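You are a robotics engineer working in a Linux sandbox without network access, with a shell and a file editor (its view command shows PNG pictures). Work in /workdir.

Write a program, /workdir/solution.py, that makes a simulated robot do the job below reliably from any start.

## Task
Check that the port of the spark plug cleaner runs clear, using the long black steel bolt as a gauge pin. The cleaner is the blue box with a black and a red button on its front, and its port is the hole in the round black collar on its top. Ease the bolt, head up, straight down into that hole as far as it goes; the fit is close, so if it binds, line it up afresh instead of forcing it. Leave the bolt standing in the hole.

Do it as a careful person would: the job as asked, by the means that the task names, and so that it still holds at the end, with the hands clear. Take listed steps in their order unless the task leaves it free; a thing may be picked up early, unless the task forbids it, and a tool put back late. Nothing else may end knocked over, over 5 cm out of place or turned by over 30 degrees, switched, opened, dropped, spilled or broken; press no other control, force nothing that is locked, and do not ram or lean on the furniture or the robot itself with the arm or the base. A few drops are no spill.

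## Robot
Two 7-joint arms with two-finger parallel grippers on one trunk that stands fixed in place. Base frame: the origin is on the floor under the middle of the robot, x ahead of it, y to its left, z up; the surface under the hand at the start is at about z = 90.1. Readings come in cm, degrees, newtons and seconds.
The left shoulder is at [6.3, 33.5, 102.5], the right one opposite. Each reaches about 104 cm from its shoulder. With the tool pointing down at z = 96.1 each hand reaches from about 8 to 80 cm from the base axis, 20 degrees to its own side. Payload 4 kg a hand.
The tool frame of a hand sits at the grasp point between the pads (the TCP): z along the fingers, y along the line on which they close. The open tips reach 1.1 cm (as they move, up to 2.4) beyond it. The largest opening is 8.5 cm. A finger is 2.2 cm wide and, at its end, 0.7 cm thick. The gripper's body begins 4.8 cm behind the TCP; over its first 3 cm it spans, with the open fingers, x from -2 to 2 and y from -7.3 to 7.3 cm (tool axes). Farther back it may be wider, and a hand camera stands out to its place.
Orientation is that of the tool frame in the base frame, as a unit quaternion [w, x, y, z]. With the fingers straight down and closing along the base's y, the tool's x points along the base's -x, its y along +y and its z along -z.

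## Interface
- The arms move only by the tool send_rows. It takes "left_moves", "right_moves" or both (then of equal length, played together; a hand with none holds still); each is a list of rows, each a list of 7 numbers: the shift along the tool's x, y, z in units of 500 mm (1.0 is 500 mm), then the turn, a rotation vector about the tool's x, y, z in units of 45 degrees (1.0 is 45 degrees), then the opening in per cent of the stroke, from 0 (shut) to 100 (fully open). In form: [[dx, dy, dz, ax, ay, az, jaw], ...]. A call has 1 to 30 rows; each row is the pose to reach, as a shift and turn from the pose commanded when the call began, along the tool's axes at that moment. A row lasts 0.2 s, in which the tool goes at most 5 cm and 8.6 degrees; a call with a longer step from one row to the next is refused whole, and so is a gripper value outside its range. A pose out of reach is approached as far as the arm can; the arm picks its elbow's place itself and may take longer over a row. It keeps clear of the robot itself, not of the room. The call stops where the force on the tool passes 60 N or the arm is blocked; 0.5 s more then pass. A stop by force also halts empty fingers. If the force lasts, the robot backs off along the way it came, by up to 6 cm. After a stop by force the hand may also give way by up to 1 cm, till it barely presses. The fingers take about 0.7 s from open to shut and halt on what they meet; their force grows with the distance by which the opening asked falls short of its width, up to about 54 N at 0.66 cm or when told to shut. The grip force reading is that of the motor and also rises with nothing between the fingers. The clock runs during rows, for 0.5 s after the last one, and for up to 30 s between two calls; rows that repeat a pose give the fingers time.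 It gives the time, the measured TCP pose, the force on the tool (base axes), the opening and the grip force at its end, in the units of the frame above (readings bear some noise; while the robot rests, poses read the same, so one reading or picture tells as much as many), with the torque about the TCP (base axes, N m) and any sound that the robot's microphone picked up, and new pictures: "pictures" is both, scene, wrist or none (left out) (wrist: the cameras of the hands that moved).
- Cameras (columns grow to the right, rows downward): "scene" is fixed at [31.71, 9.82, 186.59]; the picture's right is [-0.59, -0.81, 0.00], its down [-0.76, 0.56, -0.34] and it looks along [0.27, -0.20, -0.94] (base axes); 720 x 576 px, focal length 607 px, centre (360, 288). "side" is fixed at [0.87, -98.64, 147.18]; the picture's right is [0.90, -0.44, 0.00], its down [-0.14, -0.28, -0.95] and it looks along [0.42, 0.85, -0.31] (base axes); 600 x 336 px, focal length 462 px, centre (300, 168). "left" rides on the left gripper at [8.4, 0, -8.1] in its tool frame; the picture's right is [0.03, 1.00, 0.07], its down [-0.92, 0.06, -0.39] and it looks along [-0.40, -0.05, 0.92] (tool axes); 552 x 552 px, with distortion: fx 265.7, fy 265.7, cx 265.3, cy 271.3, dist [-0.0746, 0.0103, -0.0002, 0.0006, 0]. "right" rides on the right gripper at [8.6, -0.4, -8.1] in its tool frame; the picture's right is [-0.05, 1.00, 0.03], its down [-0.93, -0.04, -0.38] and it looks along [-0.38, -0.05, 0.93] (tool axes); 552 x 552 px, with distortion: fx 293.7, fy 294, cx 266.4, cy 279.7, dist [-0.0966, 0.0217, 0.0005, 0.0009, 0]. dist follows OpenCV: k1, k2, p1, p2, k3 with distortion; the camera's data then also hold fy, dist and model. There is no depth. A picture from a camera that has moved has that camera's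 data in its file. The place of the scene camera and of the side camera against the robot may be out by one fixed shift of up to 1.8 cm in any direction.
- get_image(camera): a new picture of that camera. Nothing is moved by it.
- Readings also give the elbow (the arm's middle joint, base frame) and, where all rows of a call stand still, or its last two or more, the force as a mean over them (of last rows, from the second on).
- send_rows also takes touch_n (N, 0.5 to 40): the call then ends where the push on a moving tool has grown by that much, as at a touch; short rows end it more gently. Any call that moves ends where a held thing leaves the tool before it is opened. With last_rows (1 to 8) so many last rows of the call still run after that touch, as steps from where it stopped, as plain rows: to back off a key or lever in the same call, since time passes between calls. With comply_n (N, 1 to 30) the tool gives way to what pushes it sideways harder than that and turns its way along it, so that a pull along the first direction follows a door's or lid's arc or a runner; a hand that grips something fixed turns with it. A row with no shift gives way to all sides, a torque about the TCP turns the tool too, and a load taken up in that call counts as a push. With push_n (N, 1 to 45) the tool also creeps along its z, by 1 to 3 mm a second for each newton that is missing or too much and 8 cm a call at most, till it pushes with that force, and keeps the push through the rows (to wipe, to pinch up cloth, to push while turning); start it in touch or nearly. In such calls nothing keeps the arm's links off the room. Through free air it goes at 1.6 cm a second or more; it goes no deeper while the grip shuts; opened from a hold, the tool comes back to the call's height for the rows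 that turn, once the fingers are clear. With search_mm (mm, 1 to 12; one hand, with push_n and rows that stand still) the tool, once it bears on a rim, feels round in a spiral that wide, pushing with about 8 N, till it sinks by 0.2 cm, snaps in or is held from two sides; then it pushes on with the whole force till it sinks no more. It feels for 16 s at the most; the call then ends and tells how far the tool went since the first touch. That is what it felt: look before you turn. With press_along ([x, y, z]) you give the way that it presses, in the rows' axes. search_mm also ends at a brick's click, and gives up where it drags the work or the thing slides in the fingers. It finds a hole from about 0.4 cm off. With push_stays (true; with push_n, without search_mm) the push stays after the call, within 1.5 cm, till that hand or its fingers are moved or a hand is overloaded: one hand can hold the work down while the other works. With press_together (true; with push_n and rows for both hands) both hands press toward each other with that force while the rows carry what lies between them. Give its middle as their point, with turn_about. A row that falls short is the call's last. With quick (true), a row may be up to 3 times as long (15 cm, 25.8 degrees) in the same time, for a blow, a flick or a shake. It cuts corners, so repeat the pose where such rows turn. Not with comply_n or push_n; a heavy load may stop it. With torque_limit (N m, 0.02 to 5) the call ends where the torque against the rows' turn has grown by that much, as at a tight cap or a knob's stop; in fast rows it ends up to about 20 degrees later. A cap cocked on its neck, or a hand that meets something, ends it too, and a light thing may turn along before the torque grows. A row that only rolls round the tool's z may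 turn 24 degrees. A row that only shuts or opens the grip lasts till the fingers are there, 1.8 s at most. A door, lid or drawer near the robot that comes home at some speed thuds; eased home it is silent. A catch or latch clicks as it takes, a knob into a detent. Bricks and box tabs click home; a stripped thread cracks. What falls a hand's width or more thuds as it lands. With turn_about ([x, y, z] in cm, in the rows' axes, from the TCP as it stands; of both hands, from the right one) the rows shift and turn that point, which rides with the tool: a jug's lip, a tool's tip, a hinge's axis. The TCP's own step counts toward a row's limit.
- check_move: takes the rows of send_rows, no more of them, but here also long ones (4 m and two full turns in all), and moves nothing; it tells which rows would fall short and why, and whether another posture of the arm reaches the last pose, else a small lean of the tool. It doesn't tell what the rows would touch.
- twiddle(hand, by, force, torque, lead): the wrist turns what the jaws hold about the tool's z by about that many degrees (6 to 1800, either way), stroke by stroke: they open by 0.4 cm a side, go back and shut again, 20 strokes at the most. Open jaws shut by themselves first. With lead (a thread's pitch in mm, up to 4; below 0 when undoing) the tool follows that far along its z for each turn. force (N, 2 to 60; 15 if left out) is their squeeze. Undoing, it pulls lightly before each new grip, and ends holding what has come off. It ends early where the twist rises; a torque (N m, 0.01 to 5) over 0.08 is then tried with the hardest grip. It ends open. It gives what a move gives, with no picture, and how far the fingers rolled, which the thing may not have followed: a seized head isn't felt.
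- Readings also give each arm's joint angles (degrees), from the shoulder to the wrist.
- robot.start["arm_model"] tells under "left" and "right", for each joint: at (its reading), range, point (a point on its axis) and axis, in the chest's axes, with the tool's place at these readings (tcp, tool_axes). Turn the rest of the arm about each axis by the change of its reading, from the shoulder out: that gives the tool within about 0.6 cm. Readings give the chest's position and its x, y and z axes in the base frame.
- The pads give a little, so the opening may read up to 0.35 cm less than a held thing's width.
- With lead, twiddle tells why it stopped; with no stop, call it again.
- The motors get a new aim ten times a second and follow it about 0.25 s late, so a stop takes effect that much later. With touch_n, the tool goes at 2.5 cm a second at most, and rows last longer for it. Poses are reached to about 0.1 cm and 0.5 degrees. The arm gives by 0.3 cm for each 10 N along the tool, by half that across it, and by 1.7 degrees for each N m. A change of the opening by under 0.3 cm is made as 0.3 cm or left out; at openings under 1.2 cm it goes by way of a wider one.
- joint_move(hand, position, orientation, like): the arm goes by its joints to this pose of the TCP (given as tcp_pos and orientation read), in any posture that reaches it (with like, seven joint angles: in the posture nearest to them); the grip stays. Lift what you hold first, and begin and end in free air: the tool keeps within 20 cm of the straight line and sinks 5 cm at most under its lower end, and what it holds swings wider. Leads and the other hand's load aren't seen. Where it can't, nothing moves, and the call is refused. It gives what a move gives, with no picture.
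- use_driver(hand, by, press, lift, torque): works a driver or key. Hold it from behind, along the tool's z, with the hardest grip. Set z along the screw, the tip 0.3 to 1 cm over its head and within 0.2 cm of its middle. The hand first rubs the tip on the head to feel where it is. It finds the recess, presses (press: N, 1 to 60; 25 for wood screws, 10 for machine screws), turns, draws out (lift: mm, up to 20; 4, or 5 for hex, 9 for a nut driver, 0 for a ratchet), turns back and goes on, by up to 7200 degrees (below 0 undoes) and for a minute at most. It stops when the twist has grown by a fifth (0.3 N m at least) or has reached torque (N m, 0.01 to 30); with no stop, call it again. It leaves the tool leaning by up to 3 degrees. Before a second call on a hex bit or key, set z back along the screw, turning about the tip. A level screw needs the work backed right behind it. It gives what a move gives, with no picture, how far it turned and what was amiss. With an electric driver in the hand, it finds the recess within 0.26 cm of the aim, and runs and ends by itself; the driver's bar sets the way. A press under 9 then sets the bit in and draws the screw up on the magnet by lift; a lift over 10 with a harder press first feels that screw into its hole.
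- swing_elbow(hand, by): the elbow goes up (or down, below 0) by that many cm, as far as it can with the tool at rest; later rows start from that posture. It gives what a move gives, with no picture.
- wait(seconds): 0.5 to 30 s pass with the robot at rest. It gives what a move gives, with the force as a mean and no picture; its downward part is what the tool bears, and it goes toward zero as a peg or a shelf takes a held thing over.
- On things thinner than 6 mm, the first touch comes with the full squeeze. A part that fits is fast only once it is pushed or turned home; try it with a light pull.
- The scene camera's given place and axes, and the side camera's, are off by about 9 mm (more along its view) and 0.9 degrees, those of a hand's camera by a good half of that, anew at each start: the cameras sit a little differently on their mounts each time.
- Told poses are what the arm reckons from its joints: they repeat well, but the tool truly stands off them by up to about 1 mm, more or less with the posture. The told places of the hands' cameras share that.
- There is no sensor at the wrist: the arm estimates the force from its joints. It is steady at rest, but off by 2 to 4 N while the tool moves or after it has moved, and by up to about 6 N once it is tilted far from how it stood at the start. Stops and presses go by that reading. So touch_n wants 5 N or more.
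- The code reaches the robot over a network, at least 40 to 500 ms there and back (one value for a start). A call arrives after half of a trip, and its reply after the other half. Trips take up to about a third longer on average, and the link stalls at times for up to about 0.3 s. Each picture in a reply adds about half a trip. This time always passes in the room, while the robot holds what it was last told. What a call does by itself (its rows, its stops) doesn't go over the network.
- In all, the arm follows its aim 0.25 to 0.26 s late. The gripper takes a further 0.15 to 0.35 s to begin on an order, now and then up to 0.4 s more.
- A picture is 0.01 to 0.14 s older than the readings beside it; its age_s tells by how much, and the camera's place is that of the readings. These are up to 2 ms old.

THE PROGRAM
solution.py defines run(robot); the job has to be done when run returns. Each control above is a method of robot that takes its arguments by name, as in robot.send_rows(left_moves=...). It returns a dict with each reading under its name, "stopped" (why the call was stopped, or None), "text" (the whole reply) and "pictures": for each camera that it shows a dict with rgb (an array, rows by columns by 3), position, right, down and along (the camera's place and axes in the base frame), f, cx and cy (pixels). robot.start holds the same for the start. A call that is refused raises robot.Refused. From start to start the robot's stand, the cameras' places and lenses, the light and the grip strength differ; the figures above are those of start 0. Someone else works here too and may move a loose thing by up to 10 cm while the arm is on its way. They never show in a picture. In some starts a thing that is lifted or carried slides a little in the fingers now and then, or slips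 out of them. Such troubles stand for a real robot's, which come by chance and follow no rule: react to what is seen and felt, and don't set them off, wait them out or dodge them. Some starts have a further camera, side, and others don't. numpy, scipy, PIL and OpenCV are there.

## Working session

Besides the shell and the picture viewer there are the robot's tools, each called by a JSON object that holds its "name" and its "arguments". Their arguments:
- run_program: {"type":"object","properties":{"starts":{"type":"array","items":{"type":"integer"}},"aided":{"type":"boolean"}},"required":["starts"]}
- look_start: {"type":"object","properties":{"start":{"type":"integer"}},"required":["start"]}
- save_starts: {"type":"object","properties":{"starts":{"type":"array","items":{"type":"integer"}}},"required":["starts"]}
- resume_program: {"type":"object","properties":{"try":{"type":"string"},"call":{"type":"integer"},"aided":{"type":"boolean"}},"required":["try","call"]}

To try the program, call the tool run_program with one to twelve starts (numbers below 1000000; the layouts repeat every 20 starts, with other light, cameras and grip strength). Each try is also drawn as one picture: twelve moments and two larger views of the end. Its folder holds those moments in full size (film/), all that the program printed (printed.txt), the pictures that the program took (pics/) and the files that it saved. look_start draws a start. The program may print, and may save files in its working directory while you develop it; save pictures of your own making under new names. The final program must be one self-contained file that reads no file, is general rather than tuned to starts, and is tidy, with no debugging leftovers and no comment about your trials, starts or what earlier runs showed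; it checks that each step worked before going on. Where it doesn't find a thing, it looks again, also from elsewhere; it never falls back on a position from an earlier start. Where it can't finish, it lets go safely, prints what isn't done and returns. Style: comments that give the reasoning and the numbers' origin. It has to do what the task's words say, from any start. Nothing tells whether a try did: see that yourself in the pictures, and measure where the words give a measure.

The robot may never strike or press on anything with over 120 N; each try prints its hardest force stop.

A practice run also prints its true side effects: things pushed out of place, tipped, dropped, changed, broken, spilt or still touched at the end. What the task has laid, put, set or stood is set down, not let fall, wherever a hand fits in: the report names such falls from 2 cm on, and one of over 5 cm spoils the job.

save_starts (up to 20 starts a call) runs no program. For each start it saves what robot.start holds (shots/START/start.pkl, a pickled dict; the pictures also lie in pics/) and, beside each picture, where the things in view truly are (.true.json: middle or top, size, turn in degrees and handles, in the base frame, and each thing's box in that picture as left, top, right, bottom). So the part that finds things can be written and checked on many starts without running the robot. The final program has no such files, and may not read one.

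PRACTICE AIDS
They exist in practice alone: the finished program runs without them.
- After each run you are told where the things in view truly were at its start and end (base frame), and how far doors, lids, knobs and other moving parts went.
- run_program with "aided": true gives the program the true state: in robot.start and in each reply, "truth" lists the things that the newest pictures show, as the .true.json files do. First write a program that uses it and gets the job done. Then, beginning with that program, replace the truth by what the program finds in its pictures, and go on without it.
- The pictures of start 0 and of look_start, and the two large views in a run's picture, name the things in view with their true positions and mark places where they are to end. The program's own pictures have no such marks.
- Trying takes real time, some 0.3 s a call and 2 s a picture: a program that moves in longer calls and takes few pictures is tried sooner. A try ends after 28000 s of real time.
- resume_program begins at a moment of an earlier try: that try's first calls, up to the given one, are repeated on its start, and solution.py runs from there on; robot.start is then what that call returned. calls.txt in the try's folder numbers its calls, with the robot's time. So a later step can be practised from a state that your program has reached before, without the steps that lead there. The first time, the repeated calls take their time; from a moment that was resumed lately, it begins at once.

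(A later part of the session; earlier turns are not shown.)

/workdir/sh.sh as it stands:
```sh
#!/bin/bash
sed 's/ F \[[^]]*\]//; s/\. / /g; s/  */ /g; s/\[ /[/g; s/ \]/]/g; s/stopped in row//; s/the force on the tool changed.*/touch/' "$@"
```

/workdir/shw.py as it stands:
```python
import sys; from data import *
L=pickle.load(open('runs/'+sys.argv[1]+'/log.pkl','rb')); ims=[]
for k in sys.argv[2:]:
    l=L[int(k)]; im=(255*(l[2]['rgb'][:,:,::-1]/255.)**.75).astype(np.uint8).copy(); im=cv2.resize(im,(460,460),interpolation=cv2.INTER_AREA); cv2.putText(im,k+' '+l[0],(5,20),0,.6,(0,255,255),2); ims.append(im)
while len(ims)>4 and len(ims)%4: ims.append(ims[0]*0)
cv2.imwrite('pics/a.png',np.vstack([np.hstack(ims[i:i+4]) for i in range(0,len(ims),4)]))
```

```bash
cd /workdir && grep -A8 'FIT ease_in 25' runs/009_start115/out.txt | cut -c1-190;  grep -B2 'FIT ease_in 25' runs/009_start115/out.txt | cut -c1-190; grep  'go close_in' runs/009_start115/out.txt | ./sh.sh | cut -c1-150; python3 shw.py 009_start115 8 15 18 24 25 26 27 28
```

```text
FIT ease_in 25 [1.0] mid [ 87.66   1.83 104.49] ang [ 5.  -0.2] tool [-2.89 -0.02  0.65] err [0.06 0.03 0.09] tilt 180
 go let_go l 205.4 [ 87.     1.8  107.26] [ 4.9 -0.4] w 3.4 0.0 F [1.5, -0.6, -4.3] [ 50  60  33  70 -65 -35  27] 
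 go let_go l 206.7 [ 78.02   0.94 107.9 ] [ 5.  -0.5] w 3.4 0.0 F [-0.5, -0.6, -2.4] [ 59  52  33  87 -62 -44  21] 
FIT let_go 26 [0.0] mid [ 87.62   1.86 104.16] ang [ 4.9 -0. ] tool [-3.82 -0.09  9.61] err [ 4.52 -1.34  2.56] tilt 79
 go let_go l 208.2 [ 72.98   0.54 108.33] [ 4.9 -0.4] w 3.4 0.0 F [2.5, 0.1, -2.5] [ 64  49  32  95 -63 -48  21] 
FIT let_go 27 [0.0] mid [ 87.62   1.86 104.16] ang [ 4.9 -0. ] tool [-4.28 -0.09 14.67] err [ 4.52 -1.34  2.56] tilt 79
PRINT Setback: the bolt isn't seen standing in the port.
 go withdraw l 209.3 [ 73.03   0.52 108.31] [ 5.  -0.4] w 3.4 0.0 F [2.3, 0.2, -1.9] [ 64  49  32  95 -63 -48  21] 
 go withdraw l 210.1 [ 70.02   0.31 108.35] [ 5.  -0.4] w 3.4 0.0 F [0.8, -1.6, -1.7] [ 67  47  32  99 -64 -50  20] 
 go ease_in l 197.4 [ 87.01   1.75 109.73] [4.9 0. ] w 1.24 13.5 F [1.2, -1.5, -4.5] [ 50  58  34  70 -68 -33  31] 
 go ease_in l 203.4 [ 86.99   1.76 107.37] [ 5.  -0.4] w 1.24 13.7 F [1.6, -0.7, -3.0] [ 50  60  33  70 -65 -35  27] stopped in row 27 (left hand): the force on the tool changed by as muc
FIT ease_in 25 [1.0] mid [ 87.66   1.83 104.49] ang [ 5.  -0.2] tool [-2.89 -0.02  0.65] err [0.06 0.03 0.09] tilt 180
 go close_in r 49.1 [52.68 -2.95 99.93] [4.1 94.1] w 3.44 0.2 [30 39 -3 59 0 86 -29] 
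 go close_in r 50.4 [52.19 -2.93 94.94] [4.2 93.7] w 3.44 0.0 [30 40 -3 67 0 76 -29] 
 go close_in r 53.5 [52.28 -2.99 92.84] [4.7 93.7] w 3.44 0.0 [30 41 -3 69 0 73 -28]  11 (right hand): touch
 go close_in r 54.3 [52.28 -2.98 93.06] [4.7 93.7] w 3.44 0.1 [30 41 -3 69 0 74 -28] 
 go close_in l 117.1 [47.75 20.95 99.65] [74.6 93.8] w 3.4 0.3 [12 20 -2 92 -4 69 -87] 
 go close_in l 118.5 [47.45 20.42 94.96] [74.5 93.9] w 3.4 0.1 [13 22 -2 97 -4 60 -87] 
 go close_in l 122.2 [47.56 20.41 92.84] [74.6 94.2] w 3.4 0.6 [12 24 -2 100 -4 56 -86]  12 (left hand): touch
 go close_in l 123.0 [47.57 20.44 93.05] [74.6 94.3] w 3.4 0.2 [12 24 -2 99 -4 57 -86] 
 go close_in l 141.4 [51.25 19.31 99.73] [53 94.3] w 3.4 0.1 [11 26 -5 82 -2 73 -68] 
 go close_in l 142.8 [50.82 18.88 94.91] [52.4 93.9] w 3.4 0.1 [12 28 -5 88 -2 65 -68] 
 go close_in l 146.5 [50.81 18.86 92.8] [52.9 93.8] w 3.4 0.2 [12 29 -5 90 -2 62 -68]  12 (left hand): touch
 go close_in l 147.3 [50.82 18.86 93.02] [52.9 93.9] w 3.4 0.0 [12 29 -5 90 -2 62 -68] 
 go close_in l 164.6 [51.5 19.16 99.81] [50.2 94] w 3.4 0.0 [11 26 -5 82 -2 73 -66] 
 go close_in l 165.9 [51.03 18.89 94.82] [50.1 93.9] w 3.4 0.1 [12 28 -5 88 -1 66 -66] 
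 go close_in l 169.7 [51.09 18.87 92.82] [50.1 93.7] w 3.4 0.1 [12 30 -5 90 -1 62 -66]  12 (left hand): touch
 go close_in l 170.4 [51.09 18.85 93.02] [50.1 93.7] w 3.4 0.1 [12 30 -5 90 -1 63 -66] 
```

View /workdir/pics/a.png

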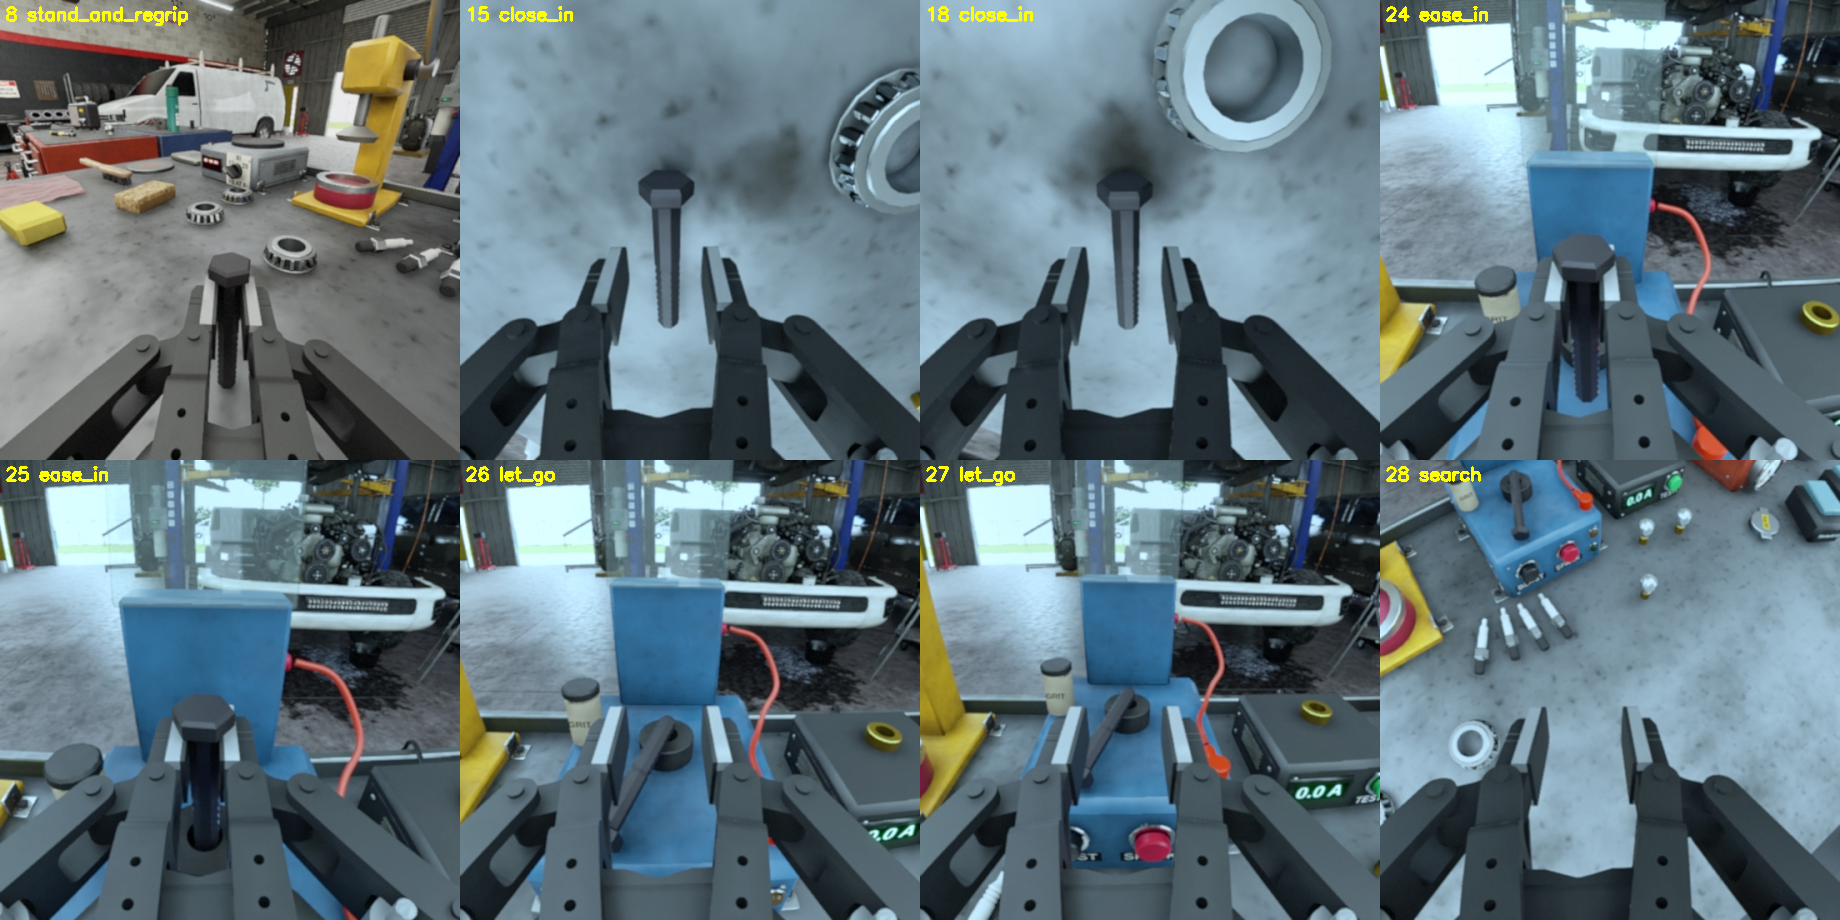

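```bash
cd /workdir && wc -l main.py dev.py && cat main.py
```

```text
  756 main.py
   49 dev.py
  805 total
"""Stands the long bolt, head up, in the port of the spark plug cleaner.

The cleaner's shield hangs over the port, so the hand has to come in level, holding the bolt
from the side. The bolt is picked up from above, turned upright, stood on the bench and taken
again just under its head. The hand's camera measures both the port and the held bolt from
the same attitude, so that the camera's own error drops out. The last centimetres go by touch.

Lengths are in cm, angles in degrees, forces in newtons, places in the base frame.
"""
import itertools
from dataclasses import dataclass

import cv2
import numpy as np
from scipy.ndimage import map_coordinates
from scipy.optimize import least_squares
from scipy.spatial.transform import Rotation

UP = np.array([0.0, 0.0, 1.0])

# The bolt is an M14 x 90 with a hexagon head, 21 mm across its flats.
BOLT_LENGTH, SHANK_LENGTH, SHANK_RADIUS, HEAD_RADIUS = 9.9, 9.0, 0.7, 1.21
# Lying, it rests on its tip and its head: its middle is this high, its axis this far off level.
LYING_HEIGHT, LYING_SLOPE = 0.9, 2.2
# The cleaner, as measured in pictures. The collar stands in the middle of the box's top, which
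# is the floor of the port. The hole leaves the bolt just over 0.2 cm a side.
COLLAR_RADIUS, COLLAR_HEIGHT, HOLE_RADIUS = 2.2, 2.0, 0.93
BOX_HALF_DEPTH, BOX_HALF_WIDTH, BOX_HEIGHT = 9.8, 8.55, 9.0
NOMINAL_BENCH = 90.0  # good to 1 cm; serves until the cameras and a touch have told better

FINGER_REACH = 2.4  # of the nearly shut fingertips beyond the TCP
# Openings in per cent of 8.5 cm. AJAR clears the head by 0.5 cm a side. HOLD is 0.3 cm under
# the shank's width: about 20 N, ample for 130 g, where more would pinch it out of the tips.
OPEN, AJAR, HOLD = 100, 40, 13
HELD_WIDTHS = (1.2, 1.6)  # what the jaws may read with the shank between them
TOUCH = 6  # just over the 2 to 4 N by which the force reading wanders
DOWNWARD_REACH = 68  # from the shoulder, with the tool pointing down at the bench
LEVEL_REACH = 61  # any nearer to the shoulder, the elbow can't fold enough for a level hand
GOOD_FIT = 0.6  # share of a model's edge that must be seen; bare bench gives under 0.4
ATTEMPTS = 7


class Setback(Exception):
    """A step didn't work; the job can be taken up again from a fresh look."""


# ---------------------------------------------------------------------------- geometry

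def level(heading):
    """The level unit vector at this angle from the base's x."""
    return np.array([np.cos(np.radians(heading)), np.sin(np.radians(heading)), 0.0])


def axes(heading, dip):
    """Tool axes (columns): z along `heading` and `dip` below level, y level, camera on top."""
    ahead, sin, cos = level(heading), np.sin(np.radians(dip)), np.cos(np.radians(dip))
    return np.column_stack([ahead * sin + UP * cos, level(heading - 90), ahead * cos - UP * sin])


def angles(frame):
    """The heading and dip of such axes."""
    return np.degrees(np.arctan2([frame[0, 1], -frame[2, 2]], [-frame[1, 1], frame[2, 0]]))


def span(limit, step):
    return np.linspace(-limit, limit, 2 * int(np.ceil(limit / step)) + 1)


def grid(*values):
    """All combinations of the values; with pairs, these are the corners of a box."""
    return np.array(list(itertools.product(*values)), float)


def square(centre, reach):
    """Level points, half a centimetre apart, round the centre."""
    return centre + grid(span(reach, 0.5), span(reach, 0.5), [0])


def ring(radius, z, count=24, turn=0.0):
    a = np.radians(turn + np.arange(count) * 360 / count)
    return np.column_stack([radius * np.cos(a), radius * np.sin(a), np.full(count, z)])


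@dataclass
class Bolt:
    """The bolt's pose: the middle of its tip, and axes whose x runs from there to the head."""
    tip: np.ndarray
    frame: np.ndarray

    def at(self, length):
        return self.tip + length * self.frame[:, 0]

    @property
    def upright(self):
        return self.frame[2, 0] > 0.7

    def moved(self, q):
        """Shifted by q[:3], and turned by q[3:5] about its y and z where the fingers hold it."""
        frame = self.frame @ Rotation.from_rotvec([0, *q[3:5]], degrees=True).as_matrix()
        return Bolt(self.at(7) + self.frame @ q[:3] - 7 * frame[:, 0], frame)

    def solid(self, *rings):
        """Sets rings round the bolt's axis, with their z counted from the tip."""
        return self.tip + np.vstack(rings)[:, [2, 0, 1]] @ self.frame.T

    def parts(self, roll):
        """Head and shank: the head is chamfered, and the thread looks a little thinner."""
        return [self.solid(ring(HEAD_RADIUS, SHANK_LENGTH + 0.1, 6, roll),
                           ring(HEAD_RADIUS, BOLT_LENGTH - 0.17, 6, roll),
                           ring(HEAD_RADIUS - 0.17, BOLT_LENGTH, 6, roll)),
                self.solid(ring(SHANK_RADIUS - 0.15, 0, 16), ring(SHANK_RADIUS - 0.06, 0.1, 16),
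                           ring(SHANK_RADIUS, SHANK_LENGTH, 16))]


# ---------------------------------------------------------------------------- pictures

class View:
    """One picture with its camera; `shift` corrects the camera's given place."""

    def __init__(self, picture, shift=0.0):
        self.eye = np.asarray(picture["position"], float) + shift
        self.axes = np.array([picture[k] for k in ("right", "down", "along")], float)
        self.focal = np.array([picture["f"], picture.get("fy", picture["f"])])
        self.centre = np.array([picture["cx"], picture["cy"]])
        self.dist = np.asarray(picture.get("dist", np.zeros(5)), float)
        rgb = np.asarray(picture["rgb"], np.float32) + 1
        # Most of any picture is grey bench or black gripper, so its median tint is the cast.
        rgb /= np.median(rgb / rgb.mean(axis=2, keepdims=True), axis=(0, 1))
        red, blue = rgb[..., 0], rgb[..., 2]
        self.grey = rgb.mean(axis=2)
        self.blue = np.maximum(blue - 0.6 * red, 0)  # black on blue stands out even in shade
        self.blueness = np.clip(5 * (blue - red) / (blue + red + 20), 0, 1)  # 1 on the cleaner

    def project(self, points):
        q = (points - self.eye) @ self.axes.T
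        # Far outside the picture the lens formula folds back, hence the clip.
        x, y = (np.clip(q[..., k] / np.maximum(q[..., 2], 0.1), -1.7, 1.7) for k in (0, 1))
        k1, k2, p1, p2, k3 = self.dist
        r2 = x * x + y * y
        gain = 1 + r2 * (k1 + r2 * (k2 + r2 * k3))
        return self.centre + self.focal * np.stack(
            [x * gain + 2 * p1 * x * y + p2 * (r2 + 2 * x * x),
             y * gain + 2 * p2 * x * y + p1 * (r2 + 2 * y * y)], axis=-1)

    def shows(self, pixels):
        return np.all((pixels > 2) & (pixels < np.array(self.grey.shape[::-1]) - 3), axis=-1)


def sample(image, pixels):
    return map_coordinates(image, [pixels[..., 1], pixels[..., 0]], order=1, mode="nearest")


def log_shade(image):
    """Differences in this image are brightness ratios; the 8 keeps grain in the dark small."""
    return np.log(cv2.GaussianBlur(image, (0, 0), 1.0) + 8)


class Outline:
    """The edge of a dark shape in one view.

    parts(q) gives the corners of the shape's convex pieces for parameters q. Its edge isn't
    looked for within the pieces of covers(q).
    """

    def __init__(self, view, image, parts, covers=lambda q: []):
        self.view, self.parts, self.covers = view, parts, covers
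        self.image, self.shade = cv2.GaussianBlur(image, (0, 0), 0.7), log_shade(image)
        self.marks = self.normals = self.edges = self.found = None

    def trace(self, q):
        """Lays marks, 2.5 px or more apart, on the edge: (corner, next corner, share of way)."""
        pieces = [self.view.project(part).astype(np.float32) for part in self.parts(q)]
        covers = [self.view.project(part).astype(np.float32) for part in self.covers(q)]
        hulls = [cv2.convexHull(corners) for corners in pieces + covers]
        marks, normals, first = [], [], 0
        for k, corners in enumerate(pieces):
            others = hulls[:k] + hulls[k + 1:]
            order = cv2.convexHull(corners, returnPoints=False).ravel()
            for i, j in zip(order, np.roll(order, -1)):
                side = corners[j] - corners[i]
                length = np.linalg.norm(side)
                count = int(min(length / 2.5 + 0.7, 24))
                for share in (np.arange(count) + 0.5) / max(count, 1):
                    at = corners[i] + share * side
                    if self.view.shows(at) and all(
                            cv2.pointPolygonTest(hull, at.tolist(), True) < -2 for hull in others):
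                        marks.append((first + i, first + j, share))
                        normals.append([side[1] / length, -side[0] / length])
            first += len(corners)
        self.marks, self.normals = np.reshape(marks, (-1, 3)), np.reshape(normals, (-1, 2))

    def pixels(self, q):
        corners = self.view.project(np.vstack(self.parts(q)))
        ends, share = corners[self.marks[:, :2].astype(int)], self.marks[:, 2:]
        return ends[:, 0] * (1 - share) + ends[:, 1] * share

    def search(self, q, offsets):
        """Of all combinations of the offsets to q, the one with most contrast along the edge."""
        self.trace(q)
        at, tries = self.pixels(q), grid(*offsets)
        slopes = np.array([(self.pixels(q + step) - at) / 0.01 for step in 0.01 * np.eye(len(q))])
        moved, out = at + np.tensordot(tries, slopes, 1), 2 * self.normals
        rise = sample(self.shade, moved + out) - sample(self.shade, moved - out)
        # tanh: a faint edge all round counts for more than a glaring one on one side.
        return q + tries[np.argmax(np.tanh(rise / 0.5).sum(axis=1))]

    def snap(self, q, reach):
        """Finds for each mark the step to a tenth lighter or more, within `reach` pixels."""
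        self.trace(q)
        steps, out = span(reach + 0.5, 0.25), self.normals[:, None]
        across = self.pixels(q)[:, None] + steps[:, None] * out
        outer, inner = sample(self.image, across + out), sample(self.image, across - out)
        best = np.arange(len(across)), np.argmax(outer - inner, axis=1)
        self.edges = across[best]
        self.found = (np.abs(steps[best[1]]) <= reach) & (outer[best] + 8 > 1.1 * (inner[best] + 8))

    def misses(self, q):
        return np.sum((self.pixels(q) - self.edges) * self.normals, axis=1)[self.found]


def fit(outlines, q, spread):
    """Fits q, expected within `spread` of zero, to the edges.

    Returns q and the share of the marks that have an edge within a pixel.
    """
    def cost(q):
        # Edges are good to half a pixel; the logarithm keeps stray ones from pulling.
        misses = np.concatenate([outline.misses(q) for outline in outlines]) / 0.5
        return np.r_[np.sign(misses) * np.sqrt(np.log1p(misses ** 2)), q / spread]

    for reach in (4, 3, 2, 2):
        for outline in outlines:
            outline.snap(q, reach)
        # The solver sizes its first step by the start value, so it counts from one spread.
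        q = (least_squares(lambda u: cost((u - 1) * spread), q / spread + 1, max_nfev=12).x
             - 1) * spread
    hits = sum(np.sum(np.abs(outline.misses(q)) < 1) for outline in outlines)
    return q, hits / max(sum(len(outline.marks) for outline in outlines), 20)


def peaks(points, scores, count):
    """Indices of the best points with a score above zero, at least 4 cm apart."""
    scores = scores.copy()
    for _ in range(count):
        if not np.any(scores > 0):
            return
        best = np.argmax(scores)
        yield best
        scores[np.linalg.norm(points - points[best], axis=1) < 4] = 0


def best_of(fits):
    """Of (thing, quality) pairs, the best thing; None if even that one fits badly."""
    thing, quality = max(fits, key=lambda pair: pair[1], default=(None, 0))
    return thing if quality >= GOOD_FIT else None


def fit_camera(view, tcp, frame, width):
    """How far (tool frame) a hand's camera sits off its given place, by its own open pads."""
    gap = width / 2

    def both_fingers(corners, q):
        return [tcp + (corners * [1, side, 1] - q) @ frame.T for side in (1, -1)]

    # The black rubber is 2.05 cm wide and 0.23 thick, with rounded corners at the tip; behind
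    # it come black links, against which it has no edge.
    rubber = np.vstack([grid((-1.025, 1.025), (gap, gap + 0.23), (-2.5, 0.95)),
                        grid((-0.875, 0.875), (gap, gap + 0.23), (1.1,))])
    links = grid((-2, 2), (gap - 0.1, gap + 3), (-6, -2.2))
    outline = Outline(view, view.grey, lambda q: both_fingers(rubber, q),
                      lambda q: both_fingers(links, q))
    return fit([outline], outline.search(np.zeros(3), [span(1.5, 0.13)] * 3), np.full(3, 0.6))


def fit_port(views, guess):
    """The middle of the port's floor, by the collar against the blue and the hole in it."""
    collar = np.vstack([ring(COLLAR_RADIUS - inset, z) for inset, z in (  # with rounded edges
        (0.12, 0), (0, 0.12), (0, COLLAR_HEIGHT - 0.12), (0.12, COLLAR_HEIGHT))])
    hole = ring(HOLE_RADIUS, COLLAR_HEIGHT)

    def outlines(shape, channel):
        # q[3] frees the size by a few per cent, so that two views give the distance by parallax.
        return [Outline(view, getattr(view, channel),
                        lambda q: [guess + q[:3] + (1 + q[3]) * shape]) for view in views]

    collars = outlines(collar, "blue")
    q = collars[0].search(np.zeros(4), [span(1.2, 0.15)] * 2 + [[0], [0]])
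    q, quality = fit(collars + outlines(hole, "grey"), q, np.array([2, 2, 0.7, 0.03]))
    return guess + q[:3], quality


def find_port(view, points):
    """Looks at these points for a patch of the collar's size with blue all round it."""
    def blueness(radius):
        pixels = view.project(points[:, None] + ring(radius, COLLAR_HEIGHT / 2, 12))
        return (sample(view.blueness, pixels) * view.shows(pixels)).mean(axis=1)

    scores = blueness(COLLAR_RADIUS + 1.8) - blueness(COLLAR_RADIUS - 0.5) - 0.3
    return best_of([fit_port([view], points[k]) for k in peaks(points, scores, 3)])


def cleaner_heading(view, port):
    """The heading from the cleaner's front to its back, by the outline of the blue box."""
    # The box's edges are rounded, which takes about 0.4 cm off its outline's top and bottom.
    corners = grid((-BOX_HALF_DEPTH, BOX_HALF_DEPTH), (-BOX_HALF_WIDTH, BOX_HALF_WIDTH),
                   (0.4 - BOX_HEIGHT, -0.4))
    outline = Outline(view, 100 * (1 - view.blueness),
                      lambda q: [port + q[:3] + corners @ [level(q[3]), level(q[3] + 90), UP]])
    q = np.zeros(4)
    for _ in range(2):  # the search takes a turn for a straight step, so go over it again
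        q = outline.search(q, [span(0.4, 0.2), span(0.4, 0.2), [0], span(20, 1)])
    return fit([outline], q, np.array([0.5, 0.5, 0.5, 20]))[0][3]


def fit_bolt(view, image, guess, slack, hidden=()):
    """The bolt's pose, within `slack` (as in Bolt.moved) of the guess.
< truncated lines 321-443 >
...t.send_rows(**{self.side + "_moves": rows},
                                         **({"touch_n": TOUCH} if creep else {}))
            self.note(reply)
            if reply["stopped"]:
                if creep and "as was asked" in reply["stopped"]:
                    return True
                raise Setback(reply["stopped"])
            if np.linalg.norm(stretch[-1][0] - self.position) > 1.5:
                raise Setback(f"the {self.side} arm fell short of its aim")
        return False

    def swing_to(self, target, dip):
        """Goes by the joints to the plain posture: elbow up, the whole arm in one upright plane.

        From there the wrist bends straight through between pointing down and level; from a
        twisted posture it would wind itself up against a joint's stop.
        """
        bearing = self.bearing(target)
        orientation = np.roll(Rotation.from_matrix(axes(bearing, dip)).as_quat(), 1)
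        reply = self.robot.joint_move(
            hand=self.side, position=target.tolist(), orientation=orientation.tolist(),
            like=[float(-self.sign * bearing), 30, 0, 90, 0, 2 * dip - 80, 0])
        self.note(reply)
        if reply["stopped"]:
            raise Setback(reply["stopped"])

    def park(self):
        """Goes to its own side, high over the bench and out of the scene camera's way."""
        self.swing_to(np.array([44, 40 * self.sign, NOMINAL_BENCH + 30]), 90)


# ---------------------------------------------------------------------------- the job

class Job:
    """The steps of the job, and what they have found out."""

    def __init__(self, robot):
        self.robot = robot
        self.hands = [Hand(robot, "left"), Hand(robot, "right")]
        self.hand = None  # the one at work; the other is parked
        self.bench = NOMINAL_BENCH
        self.port = self.heading = None
        self.held = None  # the bolt in the tool frame

    def before_port(self, back, height):
        return self.port - back * level(self.heading) + height * UP

    def open_bench(self, centre, reach):
        """Places round the centre that lie on the bench and a hand's breadth from the machines."""
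        places = square([*centre[:2], self.bench], reach)
        back = (self.port - places) @ level(self.heading)
        return places[(back > 17) & (back < 60)]

    def free_spot(self):
        """Where the bolt can be stood: on the bare strip of bench 43 cm before the port."""
        ahead = (self.before_port(43, 0) - self.hand.shoulder) @ level(self.heading)
        turn = np.degrees(np.arccos(np.clip(ahead / LEVEL_REACH, 0.4, 1)))
        return (self.hand.shoulder + self.bench * UP
                + LEVEL_REACH * level(self.heading - self.hand.sign * turn))

    def search(self, name, find):
        """Tries find(view) on the scene camera, then on each hand's from over the bench."""
        view = View(self.robot.get_image(camera="scene")["pictures"]["scene"])
        found = find(view)
        for dip, hand in itertools.product((45, 70), self.hands):
            if found is not None:
                break
            hand.swing_to(np.array([50, 10 * hand.sign, self.bench + 28]), dip)
            view = hand.look()
            found = find(view)
            hand.park()
        if found is None:
            raise Setback(f"no camera shows {name}")
        return found, view

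    def find_cleaner(self):
        tops = square([75, 0, self.bench + BOX_HEIGHT], 40)  # all that the arms can reach
        self.port, view = self.search("the cleaner's port", lambda view: find_port(view, tops))
        self.heading = cleaner_heading(view, self.port)

    def calibrate_camera(self):
        """Looks at the open pads; at a dip of 40 degrees the bench right below is behind them."""
        hand, spot = self.hand, self.free_spot()
        hand.camera_shift = np.zeros(3)
        for turn in (0, 8, 16):
            bearing = hand.bearing(spot) + turn * hand.sign
            hand.swing_to(hand.shoulder + LEVEL_REACH * level(bearing) + (self.bench + 18) * UP, 40)
            hand.go(jaw=OPEN)
            shift = best_of([fit_camera(hand.look(), hand.position, hand.frame, hand.width)])
            if shift is not None:
                hand.camera_shift = shift
                return
        raise Setback(f"the {hand.side} camera doesn't show its fingers")

    def survey_port(self):
        """Measures the port with the empty hand, on the way that the bolt will take."""
        hand, views = self.hand, []
        hand.swing_to(self.free_spot() + 20 * UP, 0)
        hand.go(self.before_port(20, 11), self.heading, 0)
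        port = find_port(hand.look(), square(self.port, 8))
        if port is not None:
            self.port = port
            # Close to where the bolt's tip will be in the picture, and from either side.
            for aside in (3.5, -3.5):
                hand.go(self.before_port(6, 11) + aside * level(self.heading + 90))
                views.append(hand.look())
            port = best_of([fit_port(views, port)])
        if port is None:
            raise Setback(f"the {hand.side} camera doesn't show the port")
        self.port = hand.port = port
        self.bench = port[2] - BOX_HEIGHT
        self.back_away()

    def back_away(self):
        """Leaves the cleaner, level and over all that stands on it, and unbends the wrist."""
        hand, clear = self.hand, self.before_port(20, 11)
        hand.go(np.r_[hand.position[:2], clear[2]])
        hand.go(clear)
        spot = self.free_spot()
        hand.go(spot + 20 * UP, hand.bearing(spot), 0)

    def grasp_pose(self, bolt):
        """TCP, heading and dip that take the shank near the bolt's balance, camera to the head."""
        balance = bolt.at(6.3)
        bearing = self.hand.bearing(balance)
        if bolt.upright:
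            return balance - 1.0 * axes(bearing, 30)[:, 2], bearing, 30
        heading = np.clip(self.hand.unwound(angles(bolt.frame)[0], balance),
                          bearing - 165, bearing + 165)
        # Leaning 4 degrees toward the head keeps the wrist off the bench once the bolt stands.
        return balance + (FINGER_REACH - LYING_HEIGHT) * UP, heading, 94

    def close_in(self, bolt):
        """Sets the fingers round the bolt, looking all the way, since it may get moved.

        Returns the bolt as last seen, or None if it is no longer where it was.
        """
        hand = self.hand
        for gap in (7, 2.2):  # at 2.2 cm the fingertips are still clear of the head
            tcp, heading, dip = self.grasp_pose(bolt)
            hand.go(tcp - gap * axes(heading, dip)[:, 2], heading, dip, AJAR)
            view = hand.look()
            bolt = best_of([fit_bolt(view, view.grey, bolt, (0.7, 0.7, 0.6, 1.5, 3))])
            if bolt is None:
                return None
        tcp, heading, dip = self.grasp_pose(bolt)
        if bolt.upright:
            hand.go(tcp, heading, dip)
            return bolt
        # The shank's middle is so low that the fingertips must all but touch the bench.
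        if hand.go(tcp - UP, heading, dip, creep=1.2) and hand.position[2] > tcp[2] + 0.7:
            return None
        hand.go(hand.position + 0.2 * UP)
        return bolt

    def pick_up(self, bolt):
        hand = self.hand
        for _ in range(4):
            # The camera is then 23 cm over the bolt, and sees well past the 10 cm it may move.
            place = np.r_[bolt.at(BOLT_LENGTH / 2)[:2], self.bench]
            hand.swing_to(place - 3 * level(hand.bearing(place)) + 14 * UP, 75)
            bolt = find_bolt(hand.look(), self.open_bench(place, 16))
            if bolt is None:
                raise Setback("the bolt isn't where it was seen")
            if hand.distance(self.grasp_pose(bolt)[0]) > DOWNWARD_REACH:
                raise Setback(f"the bolt is out of the {hand.side} hand's reach")
            reached = self.close_in(bolt)
            if reached is not None:
                hand.go(jaw=HOLD)
                self.held = hand.to_tool(reached)
                if hand.holding:
                    hand.go(hand.position + 2.5 * UP)
                    return
                hand.go(jaw=AJAR)
            hand.go(hand.position - 7 * hand.frame[:, 2])
        raise Setback("the fingers didn't get the bolt")

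    def check_hold(self):
        if not self.hand.holding:
            raise Setback(f"the bolt has slipped: the jaws read {self.hand.width} cm")

    def measure_held(self, slide, swing, against_blue=False, bare=3.5):
        """Sees how the bolt sits in the fingers; the pads leave it no play along their y."""
        self.check_hold()
        view = self.hand.look()
        bolt = best_of([fit_bolt(view, view.blue if against_blue else view.grey,
                                 self.hand.to_base(self.held), (slide, 0.2, 0.6, swing, 2),
                                 hidden=(bare, SHANK_LENGTH))])
        if bolt is None:
            raise Setback("the bolt doesn't sit in the fingers as it should")
        self.held = self.hand.to_tool(bolt)
        return bolt

    def plumb_dip(self):
        """The dip of the hand at which the held bolt hangs straight down."""
        return np.degrees(np.arctan2(-self.held.frame[2, 0], self.held.frame[0, 0]))

    def stand_and_regrip(self):
        """Trades the fingertip grip for a deep one, with the pads just under the head."""
        hand, spot = self.hand, self.free_spot()
        bearing = hand.bearing(spot)
        self.check_hold()
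        # The closing pads have brought the bolt into the plane between them.
        self.held = Bolt(self.held.tip * [1, 0, 1],
                         Rotation.from_euler("y", self.plumb_dip(), degrees=True).as_matrix())
        # The tip stays low all the way, so that a bolt that slips can't fall far.
        hand.go(np.r_[spot[:2], hand.position[2]], bearing)
        self.check_hold()
        hand.go(spot + 3 * UP, dip=self.plumb_dip(), point=self.held.tip)
        self.measure_held(slide=1.0, swing=20)
        # The wrist's underside is 6.2 cm below the TCP when the hand is level.
        dip = max(self.plumb_dip(), 3)
        hand.go(spot + UP, dip=dip, point=self.held.tip)
        hand.go(hand.position - 1.8 * UP, creep=0.7)
        foot = self.measure_held(slide=1.0, swing=5).tip
        hand.go(jaw=AJAR)
        # The shank across the pads' middle, and their upper edge 0.3 cm under the head.
        self.held = Bolt(np.array([1.1 + 0.3 - SHANK_LENGTH, 0, 0.55]), np.eye(3))
        hand.go(foot, dip=0, point=self.held.tip)
        hand.go(jaw=HOLD)
        self.check_hold()

    def ease_in(self):
        """Lowers the bolt till it rests on the port's floor; lines it up afresh if it binds."""
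        hand = self.hand
        self.port = hand.port
        clear = self.before_port(20, 11)  # the tip then passes 1.5 cm over the collar's height
        hand.go(np.r_[(hand.position + 5 * level(self.heading))[:2], clear[2]])
        hand.go(clear, self.heading, 0)
        # Twice as measured, then a play's width off in each direction.
        for nudge in np.vstack([np.zeros((2, 3)), ring(HOLE_RADIUS - SHANK_RADIUS, 0, 4)]):
            # From 6 cm before the port, the camera has blue behind both the head and the tip.
            hand.go(self.before_port(6, 11), self.heading, 0)
            self.measure_held(slide=0.8, swing=4, against_blue=True)
            floor, tip = self.port + nudge, self.held.tip
            # Below -2 degrees the wrist would meet the box, above 10 the camera the shield.
            dip = np.clip(self.plumb_dip(), -2, 10)
            hand.go(floor + (COLLAR_HEIGHT + 1.2) * UP, self.heading, dip, point=tip)
            for _ in range(3):
                hand.go(floor + (COLLAR_HEIGHT + 0.7) * UP, point=tip)
                if np.linalg.norm((hand.to_base(self.held).tip - floor)[:2]) < 0.05:
                    break
            hand.go(hand.position - (COLLAR_HEIGHT + 1.3) * UP, creep=0.6)
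            # The head tells the depth, even if the shank has slid in the fingers.
            bolt = self.measure_held(slide=1.0, swing=2, against_blue=True, bare=0)
            if bolt.tip[2] < floor[2] + 0.4:
                return
            print("The bolt stopped short of the port's floor; lining it up afresh.")
            hand.go(np.r_[hand.position[:2], clear[2]])
        hand.port = None
        raise Setback("the bolt binds in the port")

    def let_go(self):
        """Opens, draws straight back and sees that the bolt stands in the port."""
        hand = self.hand
        hand.go(jaw=AJAR)
        standing = Bolt(self.port, axes(self.heading, 0))
        for back in (9, 5):
            hand.go(hand.position - back * level(self.heading) + 0.5 * UP)
            view = hand.look()
            if best_of([fit_bolt(view, view.blue, standing, (0.4, 1, 1, 8, 8), (0, 4))]) is not None:
                return
        raise Setback("the bolt isn't seen standing in the port")

    def withdraw(self):
        """Takes the hand at work back to its side, laying down first what it still holds."""
        hand = self.hand
        if hand is None:
            return
        loaded = hand.jaw == HOLD and hand.width > HELD_WIDTHS[0]
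        if not loaded:
            hand.go(jaw=max(hand.jaw, AJAR))
            hand.go(hand.position - 3 * hand.frame[:, 2])
        if angles(hand.frame)[1] < 20 and (self.port - hand.position) @ level(self.heading) < 30:
            self.back_away()
        hand.go(np.r_[hand.position[:2], max(hand.position[2], self.bench + 14)])
        if loaded:
            spot = self.free_spot()
            hand.swing_to(spot + 14 * UP, 90)
            hand.go(spot + 1.5 * UP, creep=2)
            hand.go(jaw=AJAR)
            hand.go(spot + 14 * UP)
        hand.park()
        self.hand = None

    def attempt(self):
        if self.port is None:
            self.find_cleaner()
        places = self.open_bench(self.before_port(37, 0), 40)
        bolt, _ = self.search("the bolt", lambda view: find_bolt(view, places))
        self.hand = min(self.hands, key=lambda hand: hand.distance(bolt.at(BOLT_LENGTH / 2)))
        if self.hand.port is None:
            self.calibrate_camera()
            self.survey_port()
        self.pick_up(bolt)
        self.stand_and_regrip()
        self.ease_in()
        self.let_go()


def run(robot):
    job, done = Job(robot), False
    try:
        for hand in job.hands:
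            hand.park()
        for _ in range(ATTEMPTS):
            try:
                job.attempt()
                done = True
            except Setback as setback:
                print(f"Setback: {setback}.")
            job.withdraw()
            if done:
                break
    except (Setback, robot.Refused) as error:
        print(f"The arms can't go on: {error}.")
    print("The port runs clear: the bolt stands in it, head up, as deep as it goes." if done
          else "Not done: the bolt doesn't stand in the port, so the port isn't checked.")
```

```bash
cd /workdir && cat dev.py && cat sh.sh && cat shw.py && ls runs
```

```text
# ======== development logging ========
import pickle, sys, builtins, traceback
np.set_printoptions(suppress=True, precision=2, linewidth=200)
OUT, LOG, ST = [], [], {}
def say(*a): OUT.append(' '.join(str(x) for x in a))
def print(*a): say('PRINT', *a); builtins.print(*a)
def caller():
    f = sys._getframe(2)
    while f.f_code.co_name in ('measure_held', '<listcomp>', '<lambda>', 'find_bolt', 'find_port'): f = f.f_back
    return f.f_code.co_name
_note, _go, _look, _best, _run = Hand.note, Hand.go, Hand.look, best_of, run
def note(s, r): _note(s, r); s.last = {k: v for k, v in r.items() if k not in ('pictures', 'truth')}
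def go(s, *a, **k):
    try: return _go(s, *a, **k)
    finally:
        r = s.last; say(' go', caller(), s.side[0], r['t'], s.position, np.round(angles(s.frame), 1), 'w', s.width, r[s.side + '_gripper_force'], 'F', r[s.side + '_ft_force'], np.round(r[s.side + '_joint angles']).astype(int), (r['stopped'] or '')[:70])
_swing = Hand.swing_to
def swing_to(s, *a):
    try: return _swing(s, *a)
    finally:
        r = s.last; say(' sw', caller(), s.side[0], r['t'], s.position, np.round(angles(s.frame), 1), 'w', s.width, np.round(r[s.side + '_joint angles']).astype(int), (r['stopped'] or '')[:70])
Hand.swing_to = swing_to
def look(s):
    r = s.robot.get_image(camera=s.side); p = r['pictures'][s.side]
    LOG.append((caller(), s.side, p, s.last, r.get('truth'), s.camera_shift.copy())); ST['truth'] = r.get('truth') or []; ST['hand'] = s
    return View(p, s.frame @ s.camera_shift)
def best_of(fits, *a, **k):
    res = _best(fits, *a, **k); txt = ''; c = caller()
    if fits:
        b = max(fits, key=lambda p: p[1])[0]; T = {t['name']: t for t in ST.get('truth', [])} if c != 'search' else {}
        if isinstance(b, Bolt):
            txt = f'mid {b.at(4.95)} ang {np.round(angles(b.frame), 1)}'
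            if c != 'search': h = ST['hand']; txt += f' tool {h.to_tool(b).at(4.95)}'
            t = T.get('long M14 bolt')
            if t: txt += f" err {b.at(4.95) - t['centre']} tilt {t['tilt']}"
        else:
            txt = str(b)
            if 'plug port' in T and b[0] > 20: txt += f" err {b - T['plug port']['top']}"
    say('FIT', c, len(LOG) - 1, [round(float(q), 2) for _, q in fits], txt); return res
Hand.note, Hand.go, Hand.look = note, go, look
def run(robot):
    try: _run(robot)
    except Exception: say(traceback.format_exc()); raise
    finally:
        for t in robot.get_image(camera='scene').get('truth') or []:
            if t['name'] in ('long M14 bolt', 'plug port'): say('END', t['name'], t.get('centre', t.get('top')), t.get('tilt'))
        open('out.txt', 'w').write('\n'.join(OUT) + '\n'); pickle.dump(LOG, open('log.pkl', 'wb'))
#!/bin/bash
sed 's/ F \[[^]]*\]//; s/\. / /g; s/  */ /g; s/\[ /[/g; s/ \]/]/g; s/stopped in row//; s/the force on the tool changed.*/touch/' "$@"
import sys; from data import *
L=pickle.load(open('runs/'+sys.argv[1]+'/log.pkl','rb')); ims=[]
for k in sys.argv[2:]:
    l=L[int(k)]; im=(255*(l[2]['rgb'][:,:,::-1]/255.)**.75).astype(np.uint8).copy(); im=cv2.resize(im,(460,460),interpolation=cv2.INTER_AREA); cv2.putText(im,k+' '+l[0],(5,20),0,.6,(0,255,255),2); ims.append(im)
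while len(ims)>4 and len(ims)%4: ims.append(ims[0]*0)
cv2.imwrite('pics/a.png',np.vstack([np.hstack(ims[i:i+4]) for i in range(0,len(ims),4)]))
002_start0
003_start2
004_start2
005_start25
005_start29
005_start32
005_start34
005_start41
005_start48
006_start103
006_start104
006_start106
006_start107
006_start110
006_start111
006_start113
006_start115
006_start25
006_start32
007_start104
007_start106
007_start113
007_start115
007_start32
008_start0
008_start104
008_start113
008_start32
009_start0
009_start103
009_start115
009_start25
009_start29
```

```bash
cd /workdir && sed -n 318,446p main.py
```

```text
    `hidden` is a stretch of the shank (cm from the tip) that has black before or behind it.
    """
    sleeve = [ring(SHANK_RADIUS + 0.1, z, 12) for z in hidden]
    outline = Outline(view, image, lambda q: guess.moved(q).parts(q[5]),
                      lambda q: [guess.moved(q).solid(*sleeve)] if sleeve else [])
    # Steps of about 3 px at the head; a turn of 12 degrees moves the tip about as far as 1 cm.
    step = 3 * np.linalg.norm(guess.at(SHANK_LENGTH) - view.eye) / view.focal[0]
    offsets = [span(limit, step * scale) for limit, scale in zip(slack, (1, 1, 1.5, 18, 12))]
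    q = outline.search(np.zeros(6), offsets + [[0]])
    spread = np.r_[slack, 60] / 2
    q, quality = max((fit([outline], np.r_[q[:5], roll], spread) for roll in (0, -20, 20)),
                     key=lambda pair: pair[1])
    return guess.moved(q), quality


def find_bolt(view, places):
    """Looks for the bolt, lying or standing, with its middle over one of these places."""
    shade = log_shade(view.grey)
    # All that is under half as bright as the bench counts as equally black.
    shade = np.maximum(shade, np.median(sample(shade, view.project(places))) - 0.75)
    # Only places darker than their surroundings (3 cm across) can be on the shank.
    size = int(3 * view.focal[0] / (view.eye[2] - places[0, 2])) | 1
    dark = cv2.morphologyEx(shade, cv2.MORPH_BLACKHAT, np.ones((size, size), np.uint8))

    def dark_middles(height):
        pixels = view.project(places + height * UP)
        return places[view.shows(pixels) & (sample(dark, pixels) > 0.2)] + height * UP

    def bar_score(middles, axis):
        """Above zero where a bar, darker than both its sides, runs for the bolt's length only."""
        aside = np.cross(axis, middles - view.eye)[:, None]
        aside *= 1.5 / np.linalg.norm(aside, axis=2, keepdims=True)
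        line = middles[:, None] + np.outer([-7, 7, -4, -3, -1.5, 0, 1.5, 3, 4], axis)
        left, bar, right = (sample(shade, view.project(line + k * aside)) for k in (-1, 0, 1))
        sides = np.minimum(left, right)
        beyond = np.clip((sides - bar)[:, :2] / 0.4, 0, 1)
        # The bolt is black throughout, so all of it is judged by its lightest place.
        along = np.tanh((sides[:, 2:] - bar[:, 2:].max(axis=1, keepdims=True)) / 0.4)
        return along.mean(axis=1) - 0.6 * beyond.mean(axis=1) - 0.25

    def guess(middle, heading, dip):
        frame = axes(heading, dip)
        return Bolt(middle - BOLT_LENGTH / 2 * frame[:, 0], frame)

    middles, headings = dark_middles(LYING_HEIGHT), np.arange(0, 180, 7.5)
    scores = np.array([bar_score(middles, level(heading)) for heading in headings])
    guesses = [guess(middles[k], headings[np.argmax(scores[:, k])] + turn, 90 - LYING_SLOPE)
               for k in peaks(middles, scores.max(axis=0), 3) for turn in (0, 180)]
    middles = dark_middles(BOLT_LENGTH / 2)
    standing = [guess(middles[k], 0, 0) for k in peaks(middles, bar_score(middles, UP), 3)]
    return (best_of([fit_bolt(view, view.grey, g, (1.5, 0.5, 0.6, 1, 7)) for g in guesses])
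            or best_of([fit_bolt(view, view.grey, g, (0.4, 1.2, 1.2, 1, 1)) for g in standing]))


# ---------------------------------------------------------------------------- the arms

class Hand:
    """One arm. Moves start from the measured pose, so that small errors don't add up."""

    def __init__(self, robot, side):
        self.robot, self.side = robot, side
        self.sign = 1 if side == "left" else -1
        self.shoulder = np.array([6.3, 33.5 * self.sign, 0.0])  # its place over the floor
        self.jaw = OPEN
        self.camera_shift = np.zeros(3)
        self.port = None  # the port's floor, as this hand's camera has measured it
        self.note(robot.start)

    def note(self, reply):
        self.position = np.array(reply[self.side + "_tcp_pos"], float)
        self.frame = Rotation.from_quat(np.roll(reply[self.side + "_orientation"], -1)).as_matrix()
        self.width = reply[self.side + "_grip_width"]

    @property
    def holding(self):
        return self.jaw == HOLD and HELD_WIDTHS[0] < self.width < HELD_WIDTHS[1]

    def distance(self, point):
        return np.linalg.norm((point - self.shoulder)[:2])

    def bearing(self, point):
        x, y, _ = point - self.shoulder
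        return np.degrees(np.arctan2(y, x))

    def unwound(self, heading, point):
        """The heading as the wrist gets to it: it rolls 165 degrees either way from the arm."""
        bearing = self.bearing(point)
        return bearing + (heading - bearing + 180) % 360 - 180

    def to_tool(self, bolt):
        return Bolt(self.frame.T @ (bolt.tip - self.position), self.frame.T @ bolt.frame)

    def to_base(self, bolt):
        return Bolt(self.position + self.frame @ bolt.tip, self.frame @ bolt.frame)

    def look(self):
        picture = self.robot.get_image(camera=self.side)["pictures"][self.side]
        return View(picture, self.frame @ self.camera_shift)

    def go(self, target=None, heading=None, dip=None, jaw=None, point=(0, 0, 0), creep=None):
        """Takes `point` (tool frame) in a straight line to `target`; what is left out stays.

        With `creep` (cm a second) it ends at a touch, and returns whether there was one.
        """
        start = np.r_[self.position + self.frame @ point, angles(self.frame)]
        end = np.r_[start[:3] if target is None else target,
                    start[3] if heading is None else heading, start[4] if dip is None else dip]
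        start[3], end[3] = self.unwound(start[3], start[:3]), self.unwound(end[3], end[:3])
        self.jaw = self.jaw if jaw is None else jaw
        # A row lasts 0.2 s and may go 5 cm and 8.6 degrees.
        count = 1 + int(max(np.linalg.norm((end - start)[:3]) / (0.2 * creep if creep else 3.5),
                            np.linalg.norm((end - start)[3:]) / 7))
        poses = []
        for q in np.linspace(start, end, count + 1)[1:]:
            frame = self.frame if heading is None and dip is None else axes(*q[3:])
            poses.append((q[:3] - frame @ point, frame))
        for first in range(0, count, 30):
            stretch = poses[first:first + 30]
            rows = [np.r_[self.frame.T @ (tcp - self.position) / 50,
                          Rotation.from_matrix(self.frame.T @ frame).as_rotvec(degrees=True) / 45,
                          self.jaw].tolist() for tcp, frame in stretch]
            reply = self.robot.send_rows(**{self.side + "_moves": rows},
                                         **({"touch_n": TOUCH} if creep else {}))
            self.note(reply)
            if reply["stopped"]:
                if creep and "as was asked" in reply["stopped"]:
                    return True
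                raise Setback(reply["stopped"])
            if np.linalg.norm(stretch[-1][0] - self.position) > 1.5:
```

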